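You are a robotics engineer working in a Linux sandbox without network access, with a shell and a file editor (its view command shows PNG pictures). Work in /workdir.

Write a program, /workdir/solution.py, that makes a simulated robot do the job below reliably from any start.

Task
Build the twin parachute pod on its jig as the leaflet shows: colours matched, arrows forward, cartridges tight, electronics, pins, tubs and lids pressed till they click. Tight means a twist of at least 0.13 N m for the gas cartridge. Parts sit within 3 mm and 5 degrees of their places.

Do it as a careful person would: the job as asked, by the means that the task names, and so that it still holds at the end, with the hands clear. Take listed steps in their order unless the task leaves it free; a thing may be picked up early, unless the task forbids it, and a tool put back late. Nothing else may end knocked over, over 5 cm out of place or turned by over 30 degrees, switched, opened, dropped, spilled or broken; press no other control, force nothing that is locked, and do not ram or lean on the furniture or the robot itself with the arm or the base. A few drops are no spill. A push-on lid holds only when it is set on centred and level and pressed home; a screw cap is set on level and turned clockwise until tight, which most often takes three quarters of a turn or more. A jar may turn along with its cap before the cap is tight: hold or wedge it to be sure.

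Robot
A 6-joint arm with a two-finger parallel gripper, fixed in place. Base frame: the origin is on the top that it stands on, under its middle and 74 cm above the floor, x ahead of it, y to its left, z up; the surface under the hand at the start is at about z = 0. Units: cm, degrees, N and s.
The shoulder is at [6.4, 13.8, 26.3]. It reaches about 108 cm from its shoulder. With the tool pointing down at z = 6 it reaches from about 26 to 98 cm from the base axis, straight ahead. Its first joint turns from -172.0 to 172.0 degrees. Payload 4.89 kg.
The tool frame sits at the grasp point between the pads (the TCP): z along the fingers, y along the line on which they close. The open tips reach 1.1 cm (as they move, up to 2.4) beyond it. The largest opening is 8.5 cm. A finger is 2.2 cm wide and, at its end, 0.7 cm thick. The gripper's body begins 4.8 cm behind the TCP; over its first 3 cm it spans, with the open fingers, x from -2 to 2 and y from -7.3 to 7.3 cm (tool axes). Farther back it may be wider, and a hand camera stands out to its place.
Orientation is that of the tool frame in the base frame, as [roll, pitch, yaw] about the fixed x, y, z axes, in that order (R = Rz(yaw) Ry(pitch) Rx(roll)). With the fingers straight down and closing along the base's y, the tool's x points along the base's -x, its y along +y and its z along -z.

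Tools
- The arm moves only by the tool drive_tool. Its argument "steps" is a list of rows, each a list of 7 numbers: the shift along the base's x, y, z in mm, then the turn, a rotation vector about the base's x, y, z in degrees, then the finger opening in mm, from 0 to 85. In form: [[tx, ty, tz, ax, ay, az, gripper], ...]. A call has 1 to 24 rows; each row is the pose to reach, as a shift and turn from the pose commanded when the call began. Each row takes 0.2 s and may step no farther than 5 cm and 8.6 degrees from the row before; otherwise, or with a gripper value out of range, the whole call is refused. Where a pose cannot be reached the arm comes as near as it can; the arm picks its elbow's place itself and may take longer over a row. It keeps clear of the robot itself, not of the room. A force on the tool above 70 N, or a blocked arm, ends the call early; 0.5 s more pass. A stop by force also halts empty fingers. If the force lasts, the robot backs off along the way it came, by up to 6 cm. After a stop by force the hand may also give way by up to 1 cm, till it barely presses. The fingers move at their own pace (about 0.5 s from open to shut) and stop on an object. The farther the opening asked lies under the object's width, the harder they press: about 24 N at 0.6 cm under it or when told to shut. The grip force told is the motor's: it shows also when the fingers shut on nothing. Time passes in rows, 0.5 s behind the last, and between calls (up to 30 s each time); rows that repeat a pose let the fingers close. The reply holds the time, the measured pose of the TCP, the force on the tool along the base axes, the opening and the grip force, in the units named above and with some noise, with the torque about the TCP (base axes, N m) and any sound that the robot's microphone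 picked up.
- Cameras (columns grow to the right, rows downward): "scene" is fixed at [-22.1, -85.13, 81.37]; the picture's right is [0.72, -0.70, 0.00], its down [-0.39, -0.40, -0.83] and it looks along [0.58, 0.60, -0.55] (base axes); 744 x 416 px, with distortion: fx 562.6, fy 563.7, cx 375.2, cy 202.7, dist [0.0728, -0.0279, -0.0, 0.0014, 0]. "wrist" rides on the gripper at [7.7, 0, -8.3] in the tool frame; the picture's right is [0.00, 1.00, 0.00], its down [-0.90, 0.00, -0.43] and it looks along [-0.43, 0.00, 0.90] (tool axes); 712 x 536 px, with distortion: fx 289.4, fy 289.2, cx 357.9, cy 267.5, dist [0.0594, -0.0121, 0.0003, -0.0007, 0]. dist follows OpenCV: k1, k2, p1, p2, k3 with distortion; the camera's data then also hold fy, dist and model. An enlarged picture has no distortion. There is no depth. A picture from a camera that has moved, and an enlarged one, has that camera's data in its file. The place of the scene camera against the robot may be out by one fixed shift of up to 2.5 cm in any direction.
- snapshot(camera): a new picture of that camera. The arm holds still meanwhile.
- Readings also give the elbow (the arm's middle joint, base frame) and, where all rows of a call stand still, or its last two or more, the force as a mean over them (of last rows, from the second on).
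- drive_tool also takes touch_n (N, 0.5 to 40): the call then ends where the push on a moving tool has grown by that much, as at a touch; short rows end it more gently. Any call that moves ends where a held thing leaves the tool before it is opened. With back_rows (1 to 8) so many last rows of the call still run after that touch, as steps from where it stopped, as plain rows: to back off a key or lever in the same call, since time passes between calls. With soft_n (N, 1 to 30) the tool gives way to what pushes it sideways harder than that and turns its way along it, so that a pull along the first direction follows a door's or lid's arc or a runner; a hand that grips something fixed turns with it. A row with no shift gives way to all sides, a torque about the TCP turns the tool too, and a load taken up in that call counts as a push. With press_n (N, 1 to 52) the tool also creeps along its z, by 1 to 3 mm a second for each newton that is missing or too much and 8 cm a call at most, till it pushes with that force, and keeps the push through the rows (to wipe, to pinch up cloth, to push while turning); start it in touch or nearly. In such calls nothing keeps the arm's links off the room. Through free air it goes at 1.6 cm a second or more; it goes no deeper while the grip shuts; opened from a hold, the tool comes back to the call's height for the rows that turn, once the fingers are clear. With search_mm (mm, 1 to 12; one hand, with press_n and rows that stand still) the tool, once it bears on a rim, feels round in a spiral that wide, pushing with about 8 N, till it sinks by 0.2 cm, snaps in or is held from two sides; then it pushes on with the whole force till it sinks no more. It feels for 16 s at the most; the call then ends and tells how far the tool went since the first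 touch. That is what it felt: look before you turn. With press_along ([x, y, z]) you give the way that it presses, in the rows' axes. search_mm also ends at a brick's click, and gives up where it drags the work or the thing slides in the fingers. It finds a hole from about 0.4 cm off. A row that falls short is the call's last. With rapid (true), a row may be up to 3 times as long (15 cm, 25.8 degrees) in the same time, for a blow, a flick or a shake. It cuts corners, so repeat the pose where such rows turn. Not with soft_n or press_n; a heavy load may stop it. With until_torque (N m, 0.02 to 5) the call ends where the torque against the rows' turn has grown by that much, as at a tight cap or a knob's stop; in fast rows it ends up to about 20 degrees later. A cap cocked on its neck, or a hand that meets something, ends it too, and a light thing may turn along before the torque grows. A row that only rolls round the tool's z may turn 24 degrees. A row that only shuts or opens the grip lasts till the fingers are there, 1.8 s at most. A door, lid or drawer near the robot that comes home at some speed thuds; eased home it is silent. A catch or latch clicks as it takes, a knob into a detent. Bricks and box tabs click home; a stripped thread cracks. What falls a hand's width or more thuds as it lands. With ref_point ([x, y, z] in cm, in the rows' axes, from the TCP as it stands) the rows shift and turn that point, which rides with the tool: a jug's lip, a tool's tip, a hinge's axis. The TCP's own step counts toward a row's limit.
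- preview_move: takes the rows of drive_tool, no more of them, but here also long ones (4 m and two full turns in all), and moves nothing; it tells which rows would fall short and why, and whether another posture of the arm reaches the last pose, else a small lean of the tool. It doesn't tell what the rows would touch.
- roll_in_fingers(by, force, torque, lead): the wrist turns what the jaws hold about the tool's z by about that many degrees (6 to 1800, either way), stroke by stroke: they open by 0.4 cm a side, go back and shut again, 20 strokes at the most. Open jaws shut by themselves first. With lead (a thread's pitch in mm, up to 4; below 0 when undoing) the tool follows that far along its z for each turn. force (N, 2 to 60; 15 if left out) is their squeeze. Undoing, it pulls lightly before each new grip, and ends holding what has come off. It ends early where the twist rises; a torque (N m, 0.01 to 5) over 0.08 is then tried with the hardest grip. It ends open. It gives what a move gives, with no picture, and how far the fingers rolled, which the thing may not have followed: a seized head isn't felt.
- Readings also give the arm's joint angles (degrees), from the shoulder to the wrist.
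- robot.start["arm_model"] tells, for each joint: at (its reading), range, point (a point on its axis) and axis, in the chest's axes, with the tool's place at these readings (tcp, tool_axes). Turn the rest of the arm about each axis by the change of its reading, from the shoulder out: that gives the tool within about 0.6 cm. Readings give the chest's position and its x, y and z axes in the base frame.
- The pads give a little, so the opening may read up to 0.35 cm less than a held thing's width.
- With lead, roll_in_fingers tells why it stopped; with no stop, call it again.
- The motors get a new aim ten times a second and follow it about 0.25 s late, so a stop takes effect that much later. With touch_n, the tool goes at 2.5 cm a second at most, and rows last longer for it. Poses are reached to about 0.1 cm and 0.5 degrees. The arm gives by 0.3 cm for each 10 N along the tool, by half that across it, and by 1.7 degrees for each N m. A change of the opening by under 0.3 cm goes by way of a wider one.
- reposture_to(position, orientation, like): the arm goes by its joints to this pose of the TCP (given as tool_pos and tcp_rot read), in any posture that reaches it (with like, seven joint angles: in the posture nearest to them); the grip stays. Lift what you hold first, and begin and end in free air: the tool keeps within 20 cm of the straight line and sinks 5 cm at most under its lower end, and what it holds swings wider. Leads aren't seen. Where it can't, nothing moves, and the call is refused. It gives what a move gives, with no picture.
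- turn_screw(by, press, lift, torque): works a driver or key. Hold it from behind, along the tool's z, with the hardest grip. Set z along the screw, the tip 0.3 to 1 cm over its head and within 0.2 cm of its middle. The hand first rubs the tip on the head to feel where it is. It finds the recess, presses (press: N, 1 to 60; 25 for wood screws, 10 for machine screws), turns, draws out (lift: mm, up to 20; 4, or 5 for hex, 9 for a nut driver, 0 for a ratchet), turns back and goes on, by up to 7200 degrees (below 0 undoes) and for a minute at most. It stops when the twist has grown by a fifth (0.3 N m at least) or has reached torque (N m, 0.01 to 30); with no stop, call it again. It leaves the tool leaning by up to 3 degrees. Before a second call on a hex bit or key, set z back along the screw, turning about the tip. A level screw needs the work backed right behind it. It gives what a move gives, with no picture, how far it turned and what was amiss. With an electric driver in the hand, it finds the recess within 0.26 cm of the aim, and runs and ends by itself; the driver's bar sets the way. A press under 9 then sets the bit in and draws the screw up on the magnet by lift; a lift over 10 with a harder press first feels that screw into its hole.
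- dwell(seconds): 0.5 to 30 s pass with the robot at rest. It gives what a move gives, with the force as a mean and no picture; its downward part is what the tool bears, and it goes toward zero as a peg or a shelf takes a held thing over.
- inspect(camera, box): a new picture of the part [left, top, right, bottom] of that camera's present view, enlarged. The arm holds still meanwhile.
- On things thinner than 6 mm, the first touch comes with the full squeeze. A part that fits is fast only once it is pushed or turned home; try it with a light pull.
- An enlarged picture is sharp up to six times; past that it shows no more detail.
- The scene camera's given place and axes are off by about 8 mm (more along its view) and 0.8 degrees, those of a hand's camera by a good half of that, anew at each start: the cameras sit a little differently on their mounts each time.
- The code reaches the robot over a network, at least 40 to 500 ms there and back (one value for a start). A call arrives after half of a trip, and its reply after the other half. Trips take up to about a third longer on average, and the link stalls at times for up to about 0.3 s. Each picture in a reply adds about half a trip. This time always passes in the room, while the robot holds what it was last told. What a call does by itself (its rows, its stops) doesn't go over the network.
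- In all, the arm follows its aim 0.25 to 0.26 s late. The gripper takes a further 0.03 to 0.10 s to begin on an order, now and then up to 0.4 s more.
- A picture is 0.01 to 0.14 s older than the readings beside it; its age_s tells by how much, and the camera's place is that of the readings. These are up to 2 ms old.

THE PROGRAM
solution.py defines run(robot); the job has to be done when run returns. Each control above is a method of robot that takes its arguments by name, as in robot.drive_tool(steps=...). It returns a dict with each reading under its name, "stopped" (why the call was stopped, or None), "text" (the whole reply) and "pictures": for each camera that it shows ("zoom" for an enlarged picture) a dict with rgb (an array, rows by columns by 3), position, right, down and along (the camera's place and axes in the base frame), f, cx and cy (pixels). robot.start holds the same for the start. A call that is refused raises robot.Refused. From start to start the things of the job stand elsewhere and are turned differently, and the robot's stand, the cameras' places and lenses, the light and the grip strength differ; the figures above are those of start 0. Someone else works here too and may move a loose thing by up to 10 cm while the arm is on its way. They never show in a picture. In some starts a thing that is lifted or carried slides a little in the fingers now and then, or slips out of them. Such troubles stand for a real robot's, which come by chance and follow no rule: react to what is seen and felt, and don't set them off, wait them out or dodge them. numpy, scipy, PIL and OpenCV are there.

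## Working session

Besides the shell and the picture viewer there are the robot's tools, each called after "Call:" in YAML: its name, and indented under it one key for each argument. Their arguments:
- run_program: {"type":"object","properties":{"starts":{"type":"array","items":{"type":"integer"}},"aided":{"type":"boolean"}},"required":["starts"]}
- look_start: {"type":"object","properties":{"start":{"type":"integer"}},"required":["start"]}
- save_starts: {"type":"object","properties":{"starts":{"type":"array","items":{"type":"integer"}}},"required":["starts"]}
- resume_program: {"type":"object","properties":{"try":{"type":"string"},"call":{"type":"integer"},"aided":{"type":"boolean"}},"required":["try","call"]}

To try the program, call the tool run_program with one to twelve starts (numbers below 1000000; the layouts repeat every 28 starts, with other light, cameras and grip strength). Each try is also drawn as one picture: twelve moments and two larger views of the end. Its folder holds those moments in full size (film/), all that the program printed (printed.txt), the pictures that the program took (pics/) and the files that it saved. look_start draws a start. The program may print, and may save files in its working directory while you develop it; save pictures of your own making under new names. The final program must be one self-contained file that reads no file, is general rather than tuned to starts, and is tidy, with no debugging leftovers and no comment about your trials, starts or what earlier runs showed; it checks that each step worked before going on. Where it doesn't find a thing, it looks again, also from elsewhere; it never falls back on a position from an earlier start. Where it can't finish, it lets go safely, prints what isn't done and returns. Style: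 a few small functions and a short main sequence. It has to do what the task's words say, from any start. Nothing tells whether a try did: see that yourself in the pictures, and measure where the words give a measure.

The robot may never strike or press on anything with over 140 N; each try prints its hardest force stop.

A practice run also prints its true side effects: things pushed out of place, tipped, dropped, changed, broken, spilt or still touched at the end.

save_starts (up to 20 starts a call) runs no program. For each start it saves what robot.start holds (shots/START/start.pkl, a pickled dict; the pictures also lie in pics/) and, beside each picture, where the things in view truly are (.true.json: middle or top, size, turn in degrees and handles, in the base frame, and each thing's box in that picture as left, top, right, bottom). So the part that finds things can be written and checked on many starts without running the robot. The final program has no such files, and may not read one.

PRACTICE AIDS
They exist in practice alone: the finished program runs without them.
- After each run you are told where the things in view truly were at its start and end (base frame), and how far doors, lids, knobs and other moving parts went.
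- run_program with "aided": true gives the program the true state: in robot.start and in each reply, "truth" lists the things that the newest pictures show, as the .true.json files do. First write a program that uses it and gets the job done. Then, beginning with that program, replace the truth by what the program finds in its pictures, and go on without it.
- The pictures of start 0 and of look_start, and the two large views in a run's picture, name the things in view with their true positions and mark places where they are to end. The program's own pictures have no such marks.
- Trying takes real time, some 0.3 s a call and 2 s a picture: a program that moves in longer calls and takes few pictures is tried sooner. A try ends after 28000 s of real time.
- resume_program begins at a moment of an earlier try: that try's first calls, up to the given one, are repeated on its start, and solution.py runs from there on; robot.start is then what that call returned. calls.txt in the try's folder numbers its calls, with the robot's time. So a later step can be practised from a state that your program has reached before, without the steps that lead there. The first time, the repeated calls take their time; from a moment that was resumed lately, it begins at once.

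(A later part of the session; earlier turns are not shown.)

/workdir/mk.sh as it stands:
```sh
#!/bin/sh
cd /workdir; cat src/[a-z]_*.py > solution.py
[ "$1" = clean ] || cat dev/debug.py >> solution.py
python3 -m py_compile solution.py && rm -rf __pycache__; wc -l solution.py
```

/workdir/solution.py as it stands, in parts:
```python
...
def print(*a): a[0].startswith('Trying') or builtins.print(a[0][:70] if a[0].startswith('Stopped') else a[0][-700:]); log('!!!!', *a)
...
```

Call:
run_program:
  starts: [19,25]
  aided: true

```text
start 19: the program ran to its end; ended at 252 s after 147 calls; force stops 0; side effects: none; picture: runs/037_start19/film.png
truly, at the start (base frame, cm): carrier plate middle [33.9, -17.1, 2.3], turned -109.0 degrees; white piston middle [21.7, -84.5, 1.4], turned -83.0 degrees; orange packed parachute middle [33.7, -75.7, 2.7], turned -81.0 degrees; white piston middle [12.9, -67.8, 1.4], turned 125.0 degrees; blue packed parachute middle [21.3, -71.7, 1.9], turned 85.0 degrees; green trigger unit middle [6.2, -41.5, 1.0], turned 6.0 degrees; yellow backup battery middle [54.4, -28.6, 0.9], turned -165.0 degrees; gas cartridge middle [40.8, -45.2, 1.2], turned 142.0 degrees; gas cartridge middle [10.4, -91.9, 1.2], turned -6.0 degrees; orange tub middle [34.3, -91.9, 5.0], turned -165.0 degrees; blue tub middle [48.0, -93.6, 4.2], turned 138.0 degrees; orange lid middle [15.7, -37.8, 0.8], turned 165.0 degrees; blue lid middle [7.6, -57.5, 0.8], turned -14.0 degrees; red safety pin middle [42.5, -51.2, 1.8], turned -90.0 degrees; red safety pin middle [24.9, -46.3, 2.4], turned -165.0 degrees; leaflet middle [55.7, -55.6, 13.3], turned -91.0 degrees
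truly, at the end (base frame, cm): carrier plate middle [33.9, -17.1, 2.3], turned -109.0 degrees; white piston middle [21.7, -84.5, 1.4], turned -83.0 degrees; orange packed parachute middle [33.7, -75.7, 2.7], turned -81.0 degrees; white piston middle [12.9, -67.8, 1.4], turned 125.0 degrees; blue packed parachute middle [21.3, -71.7, 1.9], turned 85.0 degrees; green trigger unit middle [6.2, -41.5, 1.0], turned 6.0 degrees; yellow backup battery middle [54.4, -28.6, 0.9], turned -165.0 degrees; gas cartridge middle [40.8, -45.2, 1.2], turned 142.0 degrees; gas cartridge middle [10.4, -91.9, 1.2], turned -6.0 degrees; orange tub middle [34.3, -91.9, 5.0], turned -165.0 degrees; blue tub middle [48.0, -93.6, 4.2], turned 138.0 degrees; orange lid middle [15.7, -37.8, 0.8], turned 165.0 degrees; blue lid middle [7.6, -57.5, 0.8], turned -14.0 degrees; red safety pin middle [44.0, -33.4, 2.5], turned 180.0 degrees; red safety pin middle [24.9, -46.3, 2.4], turned -165.0 degrees; leaflet middle [55.7, -55.6, 13.3], turned -91.0 degrees
Stopped: end of test. Not fitted: plate, battery, trigger unit, safety

start 25: the program ran to its end; ended at 302 s after 174 calls; force stops 0; side effects: none; picture: runs/037_start25/film.png
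truly, at the start (base frame, cm): carrier plate middle [46.9, -12.9, 3.0], turned 110.0 degrees; white piston middle [68.7, -39.6, 1.4], turned 126.0 degrees; orange packed parachute middle [72.6, -8.9, 2.7], turned -93.0 degrees; white piston middle [87.3, -35.7, 1.4], turned -98.0 degrees; blue packed parachute middle [74.8, -26.9, 1.9], turned 29.0 degrees; green trigger unit middle [56.0, 1.3, 1.0], turned -130.0 degrees; yellow backup battery middle [42.2, 8.0, 0.9], turned 1.0 degrees; gas cartridge middle [95.8, -43.6, 1.2], turned -9.0 degrees; gas cartridge middle [80.0, -31.0, 1.2], turned 122.0 degrees; orange tub middle [96.1, -28.4, 5.0], turned 130.0 degrees; blue tub middle [63.8, -48.2, 4.2], turned -141.0 degrees; orange lid middle [84.5, -60.0, 0.8], turned 145.0 degrees; blue lid middle [77.2, -45.6, 0.8], turned 132.0 degrees; red safety pin middle [43.3, 20.6, 1.8], turned -133.0 degrees; red safety pin middle [82.0, -12.3, 0.8], turned -22.0 degrees; leaflet middle [83.1, 4.6, 13.3], turned -44.0 degrees
truly, at the end (base frame, cm): carrier plate middle [46.9, -12.9, 3.0], turned 110.0 degrees; white piston middle [68.7, -39.6, 1.4], turned 126.0 degrees; orange packed parachute middle [72.6, -8.9, 2.7], turned -93.0 degrees; white piston middle [87.3, -35.7, 1.4], turned -98.0 degrees; blue packed parachute middle [74.8, -26.9, 1.9], turned 29.0 degrees; green trigger unit middle [56.0, 1.3, 1.0], turned -130.0 degrees; yellow backup battery middle [42.2, 8.0, 0.9], turned 1.0 degrees; gas cartridge middle [95.8, -43.6, 1.2], turned -9.0 degrees; gas cartridge middle [80.0, -31.0, 1.2], turned 122.0 degrees; orange tub middle [96.1, -28.4, 5.0], turned 130.0 degrees; blue tub middle [63.8, -48.2, 4.2], turned -141.0 degrees; orange lid middle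 [84.5, -60.0, 0.8], turned 145.0 degrees; blue lid middle [77.2, -45.6, 0.8], turned 132.0 degrees; red safety pin middle [43.3, 20.6, 1.8], turned -133.0 degrees; red safety pin middle [54.7, 7.5, 2.5], turned -160.0 degrees; leaflet middle [83.1, 4.6, 13.3], turned -44.0 degrees
Stopped: end of test. Not fitted: plate, battery, trigger unit, safety
```

```bash
cd /workdir && W=150 ./lg 037_start19 45 110 'choose|recog|load|>|!!!|MOVED|refine' | head -40; ./dg '037*'; W=140 ./lg 037_start25 45 200 'choose|press|!!!|MOVED' | head -20
```

```text
 45 85 > drive {'touch_n': 6} [42.28, -51.15, 12.09] F [-.8, .4, -1.2] w 8.52 
 46 85 recognise [v13] -> <safety pin .88 [42.46 -51.24 .07] y.9 t[0. 0.] ERR [-.04 -.04 .05] yaw -90.0 tilt 0> mark .60 cpu .0
 47 88 > drive {'touch_n': 6} [42.47, -51.2, 7.5] F [-.1, .5, -.6] w 2.77 
 48 88 refine [v14] -> .93 v14 cpu .0
 48 88 refine [v13 v14] -> .96 v14 cpu .0
 48 88 pick <safety pin .67 [42.47 -51.23 .15] y-.1 t[-0. 0.] ERR [-.03 -.03 .13] yaw -90.0 tilt 0> <grasp w1.6 tilt 0 final 6>
 49 90 > drive {'touch_n': 6} [42.5, -51.32, 6.73] F [.0, .2, -.8] w 2.77 
 50 91 > drive {'touch_n': 6} [42.52, -51.21, 6.51] F [-.4, .3, 1.2] w 2.77 
 51 93 > drive {'touch_n': 4} [42.46, -51.2, 4.78] F [-.1, .7, -.2] w 2.77 
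 52 94 insert <grasp w1.6 tilt 0 final 6>
 54 96 load v15 slid [-.04 .01 .05] [.22 0. -0.] <safety pin .95 [42.47 -51.31 2.07] y-.1 t[-.2 .1] ERR [.07 -0. .05] yaw -90.0 tilt 0> w 1.6
 56 100 > drive {'touch_n': 6} [44.01, -33.51, 9.31] F [.4, -.2, .1] w 1.6 
 57 100 load v16 slid [-.01 0. .01] [-.04 -0. -0.] <safety pin .90 [44.05 -33.59 4.62] y-.1 t[-.2 0.] ERR [.05 -.09 .09] yaw -90.0 tilt 0> w 1.6
 58 103 > drive {'touch_n': 6} [44.01, -33.33, 7.34] F [-.1, -.6, -.4] w 1.6 
 59 105 > drive {'touch_n': 3} [43.93, -33.4, 5.5] F [.0, .6, .4] w 1.6 row 8: touch ro
 63 109 choose_grasp <safety pin .67 [44.04 -33.42 .75] y-.1 t[0. 0.] ERR [.04 .08 -3.77] yaw -90.0 tilt 0> -> <grasp w1.6 tilt 0 final 6> v16 cpu 2.8
 65 115 MOVED safety pin [[44.0, -33.5, 6.3], [24.9, -46.3, 2.4]] -> [44.0, -33.4, 2.5] 0
 65 115 recognise [v17] -> <safety pin .89 [43.95 -33.43 .8] y2.0 t[-0. -0.] ERR [-.05 -.03 .08] yaw -90.0 tilt 0> mark .60 cpu .0
 66 119 > drive {'touch_n': 6} [43.87, -33.38, 8.21] F [-.1, -.5, .4] w 2.77 
 67 120 > drive {'touch_n': 6} [43.99, -33.39, 8.32] F [.4, -.3, .1] w 2.77 
 68 120 refine [v18] -> .90 v18 cpu .0
 68 120 refine [v17 v18] -> .93 v18 cpu .0
 68 120 pick <safety pin .67 [43.96 -33.42 .84] y-.1 t[-0. -0.] ERR [-.04 -.02 .12] yaw -90.0 tilt 0> <grasp w1.6 tilt 0 final 6>
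 69 122 > drive {'touch_n': 6} [43.87, -33.51, 7.31] F [-.2, .1, -.6] w 2.77 
 70 123 > drive {'touch_n': 6} [43.98, -33.4, 7.33] F [.3, .2, .6] w 2.77 
 71 125 > drive {'touch_n': 4} [44.03, -33.37, 5.52] F [-.5, -.6, -.9] w 2.77 
 72 126 insert <grasp w1.6 tilt 0 final 6>
 74 128 load v19 slid [-.02 -.04 .01] [1.11 -0. -0.] <safety pin .93 [43.9 -33.37 2.81] y.0 t[-1. .1] ERR [-0. -.04 .08] yaw -90.0 tilt 1> w 1.63
 76 134 > drive {'touch_n': 6} [43.89, -28.61, 9.28] F [.4, .1, -.3] w 1.63 
 77 134 load v20 slid [-.01 0. .01] [-.03 -0. -0.] <safety pin .92 [43.95 -28.56 4.59] y-74.9 t[.2 -0.] ERR [.05 -.06 .07] yaw -165.0 tilt 0> w 1.63
 78 136 > drive {'touch_n': 6} [44.02, -28.65, 7.26] F [-.4, .7, -.2] w 1.63 
 79 138 > drive {'touch_n': 3} [43.97, -28.61, 6.64] F [.8, -.8, .0] w 1.63 row 4: touch ro
 80 145 > drive {'press_n': 16, 'search_mm': 4} [43.76, -28.7, 5.44] F [.2, .3, 3.0] w 1.63 went: [-.2, -.09, -.04] ; row 6: it sank and bears again, 
 81 147 > drive {'press_n': 1, 'soft_n': 1} [43.76, -28.7, 5.44] F [-.5, .4, 3.3] w 1.63 
 85 150 choose_grasp <safety pin .67 [44.04 -28.62 .75] y-75.1 t[0. 0.] ERR [.14 -.12 -3.77] yaw -165.0 tilt 0> -> <grasp w1.6 tilt 0 final 6> v20 cpu
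 87 158 > drive {'touch_n': 6} [44.13, -28.57, 12.76] F [-.1, .4, .5] w 8.51 
 88 158 MOVED safety pin [[43.9, -28.5, 6.3], [24.9, -46.3, 2.4]] -> [44.0, -28.6, 2.5] 0
 88 158 recognise [v21] -> <safety pin .86 [43.95 -28.58 .81] y.1 t[-0. 0.] ERR [-.05 .02 .09] yaw -166.0 tilt 0> mark .60 cpu .0
 89 162 > drive {'touch_n': 6} [43.8, -28.63, 8.17] F [.2, -.4, .1] w 2.79 
 90 163 > drive {'touch_n': 6} [44.0, -28.54, 8.28] F [1.2, -.3, 1.3] w 2.79 
037_start19 | 41:survey 15/15 | 144:Stopped: end of test. Not fitted: plate, battery, trigger unit, s
037_start25 | 41:survey 15/15 | 41:look_around | 73:set_down | 92:moved safety pin 4 (at plate) | 171:Stopped: end of test. Not fitted: plate, battery, trigger unit, s
 64 96 choose_grasp <safety pin .78 [82.72 -10.59 .91] y-17.9 t[84.1 -35.9] ERR [.02 .07 .07] yaw -22.0 tilt 92> -> <grasp w1.6 tilt 89 fina
 81 132 > drive {'press_n': 2, 'soft_n': 1} [51.68, -36.98, 2.66] F [-.6, -.3, 2.6] w 1.57 
 82 134 > drive {'press_n': 1, 'soft_n': 1} [51.68, -36.97, 2.67] F [-.2, -.1, -.1] w 1.57 
 88 137 choose_grasp <safety pin .00 [54.25 -35.53 .79] y-60.0 t[45. -77.9] ERR [.11 -.02 -3.91] yaw -60.0 tilt 90> -> <grasp w1.6 tilt 40 f
 92 151 MOVED safety pin [[43.3, 20.6, 1.8], [52.6, -36.4, 4.7]] -> [52.7, -36.3, .8] 91
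 108 195 > drive {'press_n': 16, 'search_mm': 4} [49.69, 10.89, 4.88] F [-1.0, .4, 7.5] w 1.58 went: [.24, .07, -.22]
 109 196 > drive {'press_n': 1, 'soft_n': 1} [49.71, 10.93, 4.91] F [.0, -.6, 1.4] w 1.58 
 113 199 choose_grasp <safety pin .00 [51.3 10.88 .75] y15.1 t[0. 0.] ERR [0. -.02 -3.67] yaw 63.0 tilt 2> -> <grasp w1.6 tilt 0 final 6> v2
 116 212 MOVED safety pin [[43.3, 20.6, 1.8], [51.3, 10.9, 6.2]] -> [51.3, 10.9, 2.5] 0
 135 236 choose_grasp <safety pin .00 [54.7 7.49 .75] y-29.9 t[0. 0.] ERR [.1 -.11 -3.67] yaw 19.0 tilt 0> -> <grasp w1.6 tilt 0 final 6> v3
 137 242 MOVED safety pin [[43.3, 20.6, 1.8], [54.6, 7.6, 6.2]] -> [54.7, 7.5, 2.5] 0
 154 265 choose_grasp <safety pin .00 [51.3 10.88 .75] y-89.9 t[0. 0.] ERR [-.1 .08 -3.57] yaw -41.0 tilt 1> -> <grasp w1.6 tilt 0 final 6> 
 156 273 MOVED safety pin [[43.3, 20.6, 1.8], [51.4, 10.8, 6.1]] -> [51.3, 10.9, 2.5] 0
 171 297 !!!! Stopped: end of test. Not fitted: plate, battery, trigger unit, safety pin, safety pin, gas cartridge, gas cartridge, piston, 
```

```bash
cd /workdir && ./mk.sh && rm -rf src_038 && cp -r src src_038
```

```text
1550 solution.py
```

Call:
run_program:
  starts: [47,36,85,30,39,33]
  aided: true

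```text
start 47: the program ran to its end; ended at 1130 s after 556 calls; force stops 0; side effects: none; picture: runs/038_start47/film.png
truly, at the start (base frame, cm): carrier plate middle [33.9, -17.1, 2.3], turned -109.0 degrees; white piston middle [21.7, -84.5, 1.4], turned -83.0 degrees; orange packed parachute middle [33.7, -75.7, 2.7], turned -81.0 degrees; white piston middle [12.9, -67.8, 1.4], turned 125.0 degrees; blue packed parachute middle [21.3, -71.7, 1.9], turned 85.0 degrees; green trigger unit middle [6.2, -41.5, 1.0], turned 6.0 degrees; yellow backup battery middle [54.4, -28.6, 0.9], turned -165.0 degrees; gas cartridge middle [40.8, -45.2, 1.2], turned 142.0 degrees; gas cartridge middle [10.4, -91.9, 1.2], turned -6.0 degrees; orange tub middle [34.3, -91.9, 5.0], turned -165.0 degrees; blue tub middle [48.0, -93.6, 4.2], turned 138.0 degrees; orange lid middle [15.7, -37.8, 0.8], turned 165.0 degrees; blue lid middle [7.6, -57.5, 0.8], turned -14.0 degrees; red safety pin middle [42.5, -51.2, 1.8], turned -90.0 degrees; red safety pin middle [24.9, -46.3, 2.4], turned -165.0 degrees; leaflet middle [55.7, -55.6, 13.3], turned -91.0 degrees
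truly, at the end (base frame, cm): carrier plate middle [31.5, -55.0, 3.1], turned -90.0 degrees; green trigger unit middle [34.3, -55.0, 3.3], turned -90.0 degrees; yellow backup battery middle [27.5, -55.0, 3.2], turned -90.0 degrees; orange tub middle [34.0, -48.5, 7.3], turned 180.0 degrees; blue tub middle [34.0, -61.5, 6.5], turned 135.0 degrees; orange lid middle [34.0, -48.5, 12.5], turned -90.0 degrees; blue lid middle [34.0, -61.5, 10.9], turned -90.0 degrees; red safety pin middle [27.3, -62.0, 4.3], turned -119.0 degrees; red safety pin middle [27.3, -48.0, 4.3], turned -180.0 degrees; leaflet middle [55.7, -55.6, 13.3], turned -91.0 degrees
The pod is built.

start 36: the program ran to its end; ended at 1016 s after 544 calls; force stops 0; side effects: none; picture: runs/038_start36/film.png
truly, at the start (base frame, cm): carrier plate middle [0.0, 36.8, 2.9], turned 45.0 degrees; white piston middle [61.4, 77.5, 1.4], turned 29.0 degrees; orange packed parachute middle [38.7, 79.0, 2.7], turned -140.0 degrees; white piston middle [45.1, 49.6, 1.4], turned -42.0 degrees; blue packed parachute middle [22.2, 98.0, 1.9], turned 30.0 degrees; yellow backup battery middle [-1.1, 66.0, 0.9], turned 121.0 degrees; gas cartridge middle [45.4, 86.9, 1.2], turned -90.0 degrees; gas cartridge middle [30.7, 73.9, 1.2], turned -42.0 degrees; orange tub middle [47.2, 72.8, 5.0], turned 161.0 degrees; blue tub middle [32.4, 90.2, 4.2], turned 55.0 degrees; orange lid middle [39.4, 62.5, 0.8], turned -134.0 degrees; blue lid middle [23.0, 45.4, 0.8], turned -65.0 degrees; red safety pin middle [24.4, 58.3, 2.4], turned -87.0 degrees
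truly, at the end (base frame, cm): carrier plate middle [16.6, 61.1, 3.1], turned 45.0 degrees; green trigger unit middle [14.6, 63.1, 3.3], turned 45.0 degrees; yellow backup battery middle [19.4, 58.3, 3.2], turned 45.0 degrees; orange tub middle [10.2, 58.3, 7.3], turned 180.0 degrees; blue tub middle [19.4, 67.5, 6.5], turned 45.0 degrees; orange lid middle [10.2, 58.3, 12.5], turned 45.0 degrees; blue lid middle [19.4, 67.5, 10.9], turned 45.0 degrees; red safety pin middle [24.5, 63.1, 4.3], turned -175.0 degrees; red safety pin middle [14.6, 53.2, 4.3], turned -117.0 degrees; leaflet middle [-11.7, 75.9, 13.3], turned 44.0 degrees
The pod is built.

start 85: the program ran to its end; ended at 1082 s after 486 calls; force stops 0; side effects: none; picture: runs/038_start85/film.png
truly, at the start (base frame, cm): carrier plate middle [44.0, -18.7, 2.2], turned -30.0 degrees; white piston middle [87.0, -49.2, 1.4], turned 166.0 degrees; orange packed parachute middle [67.0, -39.2, 2.7], turned -150.0 degrees; white piston middle [76.2, -27.7, 1.4], turned 153.0 degrees; blue packed parachute middle [85.9, -62.1, 1.9], turned 128.0 degrees; green trigger unit middle [58.2, 8.4, 1.0], turned -74.0 degrees; yellow backup battery middle [62.3, 2.8, 0.9], turned -178.0 degrees; gas cartridge middle [86.2, -31.0, 1.2], turned -130.0 degrees; gas cartridge middle [74.9, -7.9, 1.2], turned -86.0 degrees; orange tub middle [91.1, -11.9, 5.0], turned 53.0 degrees; blue tub middle [78.0, -37.2, 4.2], turned 55.0 degrees; orange lid middle [74.5, -50.3, 0.8], turned 22.0 degrees; blue lid middle [95.2, -23.0, 0.8], turned -18.0 degrees; red safety pin middle [45.9, 18.0, 1.8], turned 98.0 degrees; red safety pin middle [73.0, -18.0, 2.4], turned -71.0 degrees; mug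 middle [47.4, 43.1, 4.8], turned 155.0 degrees
truly, at the end (base frame, cm): carrier plate middle [61.2, -16.6, 3.1], turned -45.0 degrees; green trigger unit middle [63.2, -14.6, 3.3], turned -45.0 degrees; yellow backup battery middle [58.4, -19.4, 3.2], turned -45.0 degrees; orange tub middle [58.4, -10.2, 7.3], turned -45.0 degrees; blue tub middle [67.6, -19.4, 6.5], turned 45.0 degrees; orange lid middle [58.4, -10.2, 12.5], turned -45.0 degrees; blue lid middle [67.6, -19.4, 10.9], turned -45.0 degrees; red safety pin middle [63.2, -24.5, 4.3], turned 54.0 degrees; red safety pin middle [53.3, -14.6, 4.3], turned -25.0 degrees; leaflet middle [76.9, 12.0, 13.3], turned -46.0 degrees
The pod is built.

start 30: the program ran to its end; ended at 966 s after 485 calls; force stops 0; side effects: none; picture: runs/038_start30/film.png
truly, at the start (base frame, cm): carrier plate middle [36.8, 0.0, 2.9], turned -45.0 degrees; white piston middle [77.1, -49.1, 1.4], turned -162.0 degrees; orange packed parachute middle [90.0, -28.4, 2.7], turned 34.0 degrees; white piston middle [91.5, -53.2, 1.4], turned 63.0 degrees; blue packed parachute middle [93.3, -42.7, 1.9], turned -15.0 degrees; green trigger unit middle [38.2, 17.3, 1.0], turned 158.0 degrees; yellow backup battery middle [36.4, -29.1, 0.9], turned -180.0 degrees; gas cartridge middle [72.0, -8.5, 1.2], turned -5.0 degrees; gas cartridge middle [67.0, -45.8, 1.2], turned -104.0 degrees; orange tub middle [92.1, -12.2, 5.0], turned 139.0 degrees; blue tub middle [88.3, -19.5, 4.2], turned -40.0 degrees; orange lid middle [80.4, -24.0, 0.8], turned -60.0 degrees; blue lid middle [75.3, -37.5, 0.8], turned 157.0 degrees; red safety pin middle [50.3, -11.5, 2.4], turned 32.0 degrees; red safety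 pin middle [69.0, -4.7, 1.8], turned 163.0 degrees
truly, at the end (base frame, cm): carrier plate middle [61.2, -16.6, 3.1], turned -45.0 degrees; green trigger unit middle [63.1, -14.6, 3.3], turned -45.0 degrees; yellow backup battery middle [58.3, -19.4, 3.2], turned -45.0 degrees; orange tub middle [58.3, -10.2, 7.3], turned 45.0 degrees; blue tub middle [67.5, -19.4, 6.5], turned -45.0 degrees; orange lid middle [58.3, -10.2, 12.5], turned -45.0 degrees; blue lid middle [67.5, -19.4, 10.9], turned -45.0 degrees; red safety pin middle [53.2, -14.6, 4.3], turned 34.0 degrees; red safety pin middle [63.1, -24.5, 4.3], turned 132.0 degrees; leaflet middle [74.4, 12.5, 13.3], turned -38.0 degrees
The pod is built.

start 39: the program ran to its end; ended at 1222 s after 547 calls; force stops 0; side effects: none; picture: runs/038_start39/film.png
truly, at the start (base frame, cm): carrier plate middle [10.6, -45.2, 2.9], turned -117.0 degrees; white piston middle [11.7, -75.0, 1.4], turned -12.0 degrees; orange packed parachute middle [35.3, -63.4, 2.7], turned 47.0 degrees; white piston middle [12.4, -83.1, 1.4], turned 145.0 degrees; blue packed parachute middle [-0.6, -89.7, 1.9], turned -92.0 degrees; yellow backup battery middle [36.1, -40.1, 0.9], turned 144.0 degrees; gas cartridge middle [-1.6, -81.5, 1.2], turned -32.0 degrees; gas cartridge middle [27.9, -92.5, 1.2], turned -61.0 degrees; orange tub middle [41.4, -96.3, 5.0], turned -58.0 degrees; blue tub middle [36.7, -77.5, 4.2], turned 117.0 degrees; orange lid middle [5.8, -63.4, 0.8], turned -165.0 degrees; blue lid middle [24.2, -74.8, 0.8], turned 46.0 degrees; red safety pin middle [36.6, -21.6, 1.8], turned 80.0 degrees; red safety pin middle [29.5, -50.3, 1.8], turned 148.0 degrees; leaflet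 middle [51.4, -50.7, 13.3], turned -91.0 degrees; mug middle [54.0, -3.0, 4.8], turned 110.0 degrees
truly, at the end (base frame, cm): carrier plate middle [21.5, -55.0, 3.1], turned -90.0 degrees; green trigger unit middle [24.3, -55.0, 3.3], turned -90.0 degrees; yellow backup battery middle [17.5, -55.0, 3.2], turned -90.0 degrees; orange tub middle [24.0, -48.5, 7.3], turned -90.0 degrees; blue tub middle [24.0, -61.5, 6.5], turned 90.0 degrees; orange lid middle [24.0, -48.5, 12.5], turned -89.0 degrees; blue lid middle [24.0, -61.5, 10.9], turned -90.0 degrees; red safety pin middle [17.3, -48.0, 4.3], turned 50.0 degrees; red safety pin middle [17.3, -62.0, 4.3], turned 60.0 degrees; leaflet middle [51.4, -50.7, 13.3], turned -91.0 degrees
The pod is built.

start 33: the program ran to its end; ended at 1059 s after 533 calls; force stops 0; side effects: none; picture: runs/038_start33/film.png
truly, at the start (base frame, cm): carrier plate middle [33.6, -6.0, 2.4], turned 14.0 degrees; white piston middle [22.8, -81.0, 1.4], turned -157.0 degrees; orange packed parachute middle [5.9, -75.9, 2.7], turned -125.0 degrees; white piston middle [22.5, -92.4, 1.4], turned 54.0 degrees; blue packed parachute middle [14.1, -70.3, 1.9], turned 163.0 degrees; green trigger unit middle [35.3, -24.8, 1.0], turned -65.0 degrees; yellow backup battery middle [38.3, -12.2, 0.9], turned -148.0 degrees; gas cartridge middle [38.6, -69.5, 1.2], turned -175.0 degrees; gas cartridge middle [46.8, -50.1, 1.2], turned 151.0 degrees; orange tub middle [24.3, -70.4, 5.0], turned 92.0 degrees; blue tub middle [29.4, -62.5, 4.2], turned 99.0 degrees; orange lid middle [34.8, -78.0, 0.8], turned 103.0 degrees; blue lid middle [12.2, -40.8, 0.8], turned 151.0 degrees; red safety pin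 middle [45.0, -32.9, 1.8], turned 61.0 degrees; red safety pin middle [44.7, -53.0, 0.6], turned 141.0 degrees
truly, at the end (base frame, cm): carrier plate middle [31.5, -45.0, 3.1], turned -90.0 degrees; green trigger unit middle [34.3, -45.0, 3.3], turned -90.0 degrees; yellow backup battery middle [27.5, -45.0, 3.2], turned -90.0 degrees; orange tub middle [34.0, -38.5, 7.3], turned 90.0 degrees; blue tub middle [34.0, -51.5, 6.5], turned 45.0 degrees; orange lid middle [34.0, -38.5, 12.5], turned -90.0 degrees; blue lid middle [34.0, -51.5, 10.9], turned -90.0 degrees; red safety pin middle [27.3, -52.0, 4.3], turned 31.0 degrees; red safety pin middle [27.3, -38.0, 4.3], turned 156.0 degrees; leaflet middle [60.3, -29.7, 13.3], turned -91.0 degrees
The pod is built.
```

```bash
cd /workdir; ./dg '038*'; ./fd '038*'
```

```text
038_start30 | 40:survey 15/15
038_start33 | 41:survey 15/15 | 41:look_around | 74:!the plate left the fingers. | 76:look_around | 360:rec blue tub [v85] 0.3 | 360:look_around | 461:heard thud | 461:!the orange lid left the fingers. | 463:look_around
038_start36 | 42:survey 15/15 | 236:set_down | 338:!the fingers did not get hold of the piston. | 340:look_around
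038_start39 | 43:survey 14/15 | 125:!the battery left the fingers. | 127:look_around | 192:survey 13/13 | 192:look_around | 321:set_down | 529:slid#1 blue lid v117 0.3 1° s0.96
038_start47 | 41:survey 15/15 | 76:slid#2 plate v20 0.3 5° s0.88 | 79:!the plate left the fingers. | 81:look_around | 255:moved gas cartridge 6 (at cartridge) | 260:rec cartridge [v61] 0.0 | 260:look_around | 298:slid#2 gas cartridge v71 0.1 24° s0.98 | 298:!the gas cartridge has slid too far in the fingers. | 298:set_down
038_start85 | 41:survey 15/15 | 135:press20 battery | 320:moved orange tub 7 (at orange tub) | 320:rec orange tub [v69] 0.0 | 320:look_around
038_start30 | 450 blid: ok
038_start33 | 23 plate: ex.75/76 lost ex.60/12 | 356 btub: ex.68/0 | 446 olid: lost ex.86/0 | 507 blid: ok
038_start36 | 224 cartridge: sd | 326 piston: MISS ex.69/0 | 513 blid: ok
038_start39 | 109 battery: lost ex.72/0 | 172 trigger unit: SURVEY ex.82/0 | 310 cartridge: sd | 515 blid: ok
038_start47 | 23 plate: lost ex.63/0 | 248 cartridge: ex.65/0 slid sd | 529 blid: ok
038_start85 | 316 otub: ex.71/0 | 458 blid: ok
```

```bash
cd /workdir && W=190 ./lg 038_start36 326 365 | head -30; W=170 ./lg 038_start39 43 43 | grep -i "trig"; W=200 ./lg 038_start33 356 375 'choose|recog|exam|MOVED'
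```

```text
 326 663 MOVED piston [[61.4, 77.5, 1.4], [10.1, 58.2, 9.5]] -> [10.3, 58.4, 4.7] 0
 326 663 fit piston [v67] .99 moved [-.02 -.02 .21] [-.01 -0. -.7]
 326 663 is_seated -> True v67 cpu .1
 326 663 install piston
 328 663 choose_grasp <piston .56 [61.25 77.42 .03] y4.0 t[0. -0.] ERR [-.15 -.08 .03] yaw 29.0 tilt 0> -> <grasp w4.9 tilt 10 final 0> v67 cpu .7
 330 671 > drive {'touch_n': 6} [59.88, 76.22, 11.47] F [-.4, -.2, -.4] w 8.51 
 331 671 recognise [v68] -> <piston .85 [61.33 77.45 .08] y-.8 t[-0. 0.] ERR [-.07 -.05 .08] yaw 29.0 tilt 0> mark .60 cpu .0
 332 674 > drive {'touch_n': 6} [60.99, 76.98, 6.61] F [.0, .4, -.1] w 6.13 
 333 676 > drive {'touch_n': 6} [60.88, 76.86, 6.81] F [-.4, -.2, .3] w 6.13 
 334 677 > drive {'touch_n': 6} [60.77, 76.78, 6.81] F [.4, -1.2, .8] w 6.13 
 335 677 refine [v69] -> .99 v69 cpu .0
 335 677 refine [v68 v69] -> .96 v69 cpu .0
 335 677 pick <piston .56 [61.32 77.44 .11] y4.0 t[0. 0.] ERR [-.08 -.06 .11] yaw 29.0 tilt 0> <grasp w4.9 tilt 10 final 0>
 336 678 > drive {'touch_n': 6} [60.97, 76.96, 5.81] F [.0, -.3, .3] w 6.13 
 337 681 > drive {'touch_n': 4} [61.14, 77.35, 3.27] F [-1.0, -.5, .3] w 6.13 
 338 682 !!!! Trying again: the fingers did not get hold of the piston.
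 340 686 look_around <piston .56 [61.32 77.44 .11] y4.0 t[0. 0.] ERR [-.08 -.06 .11] yaw 29.0 tilt 0>
 343 689 MOVED piston [[61.4, 77.5, 1.4], [10.3, 58.4, 4.7]] -> [64.8, 85.3, 1.4] 0
 346 691 cand <piston .55 [64.82 85.29 -.14] y-1.0 t[0. -0.] ERR [.02 -.01 -.14] yaw 33.0 tilt 0>
 346 691 cand <piston .12 [73.74 61.72 2.32] y-40.1 t[57.9 67.2] ERR [10. -24.49 .95] yaw 33.0 tilt 0>
 346 691 cand <piston .09 [81.97 81.3 2.55] y-135.9 t[-60.6 66.7] ERR [18.21 -3.06 1.15] yaw 33.0 tilt 0>
 346 691 cand <piston .09 [78.19 84.88 2.39] y64.7 t[-62.7 64.6] ERR [14.39 .55 .99] yaw 33.0 tilt 0>
 346 691 cand <piston .08 [74.11 88.95 2.42] y-129.7 t[-77.4 46.] ERR [10.03 4.85 1.02] yaw 33.0 tilt 0>
 346 691 cand <piston .00 [44.03 76.62 0.] y.0 t[0. 0.] ERR [-20.77 -8.68 0.] yaw 33.0 tilt 0>
 353 706 > drive {'touch_n': 6} [57.54, 82.69, 11.67] F [.3, -.5, .1] w 8.5 
 357 713 > drive {'touch_n': 6} [61.6, 80.93, 13.06] F [.3, -.1, .4] w 8.5 
 361 720 > drive {'touch_n': 6} [63.04, 79.27, 12.54] F [.6, .0, .5] w 8.5 
 362 720 examine -> <piston .69 [64.75 85.29 .03] y.3 t[0. 0.] ERR [-.05 -.01 .03] yaw 33.0 tilt 0> v75 cpu 3.7
 362 720 loose 7 of 7 cpu 5 <leaflet .00 [-12.16 76.17 0.] y43.6 t[0. 0.] ERR [-.46 .27 -.05] yaw 44.0 tilt 0>
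 364 720 choose_grasp <piston .69 [64.75 85.29 .03] y.3 t[0. 0.] ERR [-.05 -.01 .03] yaw 33.0 tilt 0> -> <grasp w4.9 tilt 40 final 0> v75 cpu .5
 43 74 cand <trigger unit .10 [53.95 -5.51 1.58] y62.9 t[41. 80.1] ERR [49.91 45.45 .58] yaw -146.0 tilt 0>
 43 74 cand <trigger unit .09 [57.86 -3.19 2.18] y86.2 t[89.5 13.] ERR [53.1 47.25 1.18] yaw -146.0 tilt 0>
 43 74 cand <trigger unit .00 [72.03 -57.43 0.] y.0 t[0. 0.] ERR [67.13 -6.03 -.04] yaw -146.0 tilt 0>
 43 74 cand <trigger unit .00 [63.21 -58.23 0.] y.0 t[0. 0.] ERR [58.31 -6.83 -.04] yaw -146.0 tilt 0>
 43 74 cand <trigger unit .00 [68.82 -63.85 0.] y.0 t[0. 0.] ERR [63.92 -12.45 -.04] yaw -146.0 tilt 0>
 356 748 MOVED orange tub [[34.0, -38.5, 13.6]] -> [34.0, -38.5, 7.3] 0
 358 748 choose_grasp <blue tub .48 [29.38 -62.32 .34] y8.3 t[0. 0.] ERR [-.02 .18 .34] yaw 99.0 tilt 0> -> <grasp w5.8 tilt 0 final 0> v84 cpu .7
 360 752 recognise [v85] -> <blue tub .30 [29.4 -62.37 .39] y19.3 t[-0. 0.] ERR [0. .13 .39] yaw 99.0 tilt 0> mark .60 cpu .1
```

```bash
cd /workdir && ./mk.sh clean && cp solution.py out/solution_039.py && python3 - <<'E'
import ast,re,collections
s=open('/workdir/solution.py').read();t=ast.parse(s)
words=collections.Counter(re.findall(r'[A-Za-z_]\w*',s))
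names=set()
for n in ast.walk(t):
    if isinstance(n,(ast.FunctionDef,ast.ClassDef)): names.add(n.name)
    if isinstance(n,ast.Name) and isinstance(n.ctx,ast.Store): names.add(n.id)
    if isinstance(n,ast.alias): names.add(n.asname or n.name)
    if isinstance(n,ast.Attribute) and isinstance(n.ctx,ast.Store): names.add(n.attr)
print('once:',[n for n in names if words[n]<2])
for f in ast.walk(t):
    if isinstance(f,ast.FunctionDef):
        loads={n.id for n in ast.walk(f) if isinstance(n,ast.Name) and isinstance(n.ctx,ast.Load)}
        st={n.id for n in ast.walk(f) if isinstance(n,ast.Name) and isinstance(n.ctx,ast.Store)}|{a.arg for a in f.args.args}
        u=st-loads-{'_','self'}
        if u: print('unused',f.name,u)
        if f.end_lineno-f.lineno>24: print('long',f.name,f.end_lineno-f.lineno)
print('max line',max(map(len,s.split('\n'))))
print([l for l in s.split('\n') if re.search(r'truth|pickle|open\(|debug|TODO|start \d|trial',l)])
E
```

```text
1472 solution.py
once: ['__post_init__', 'run']
long fit 30
max line 127
[]
```

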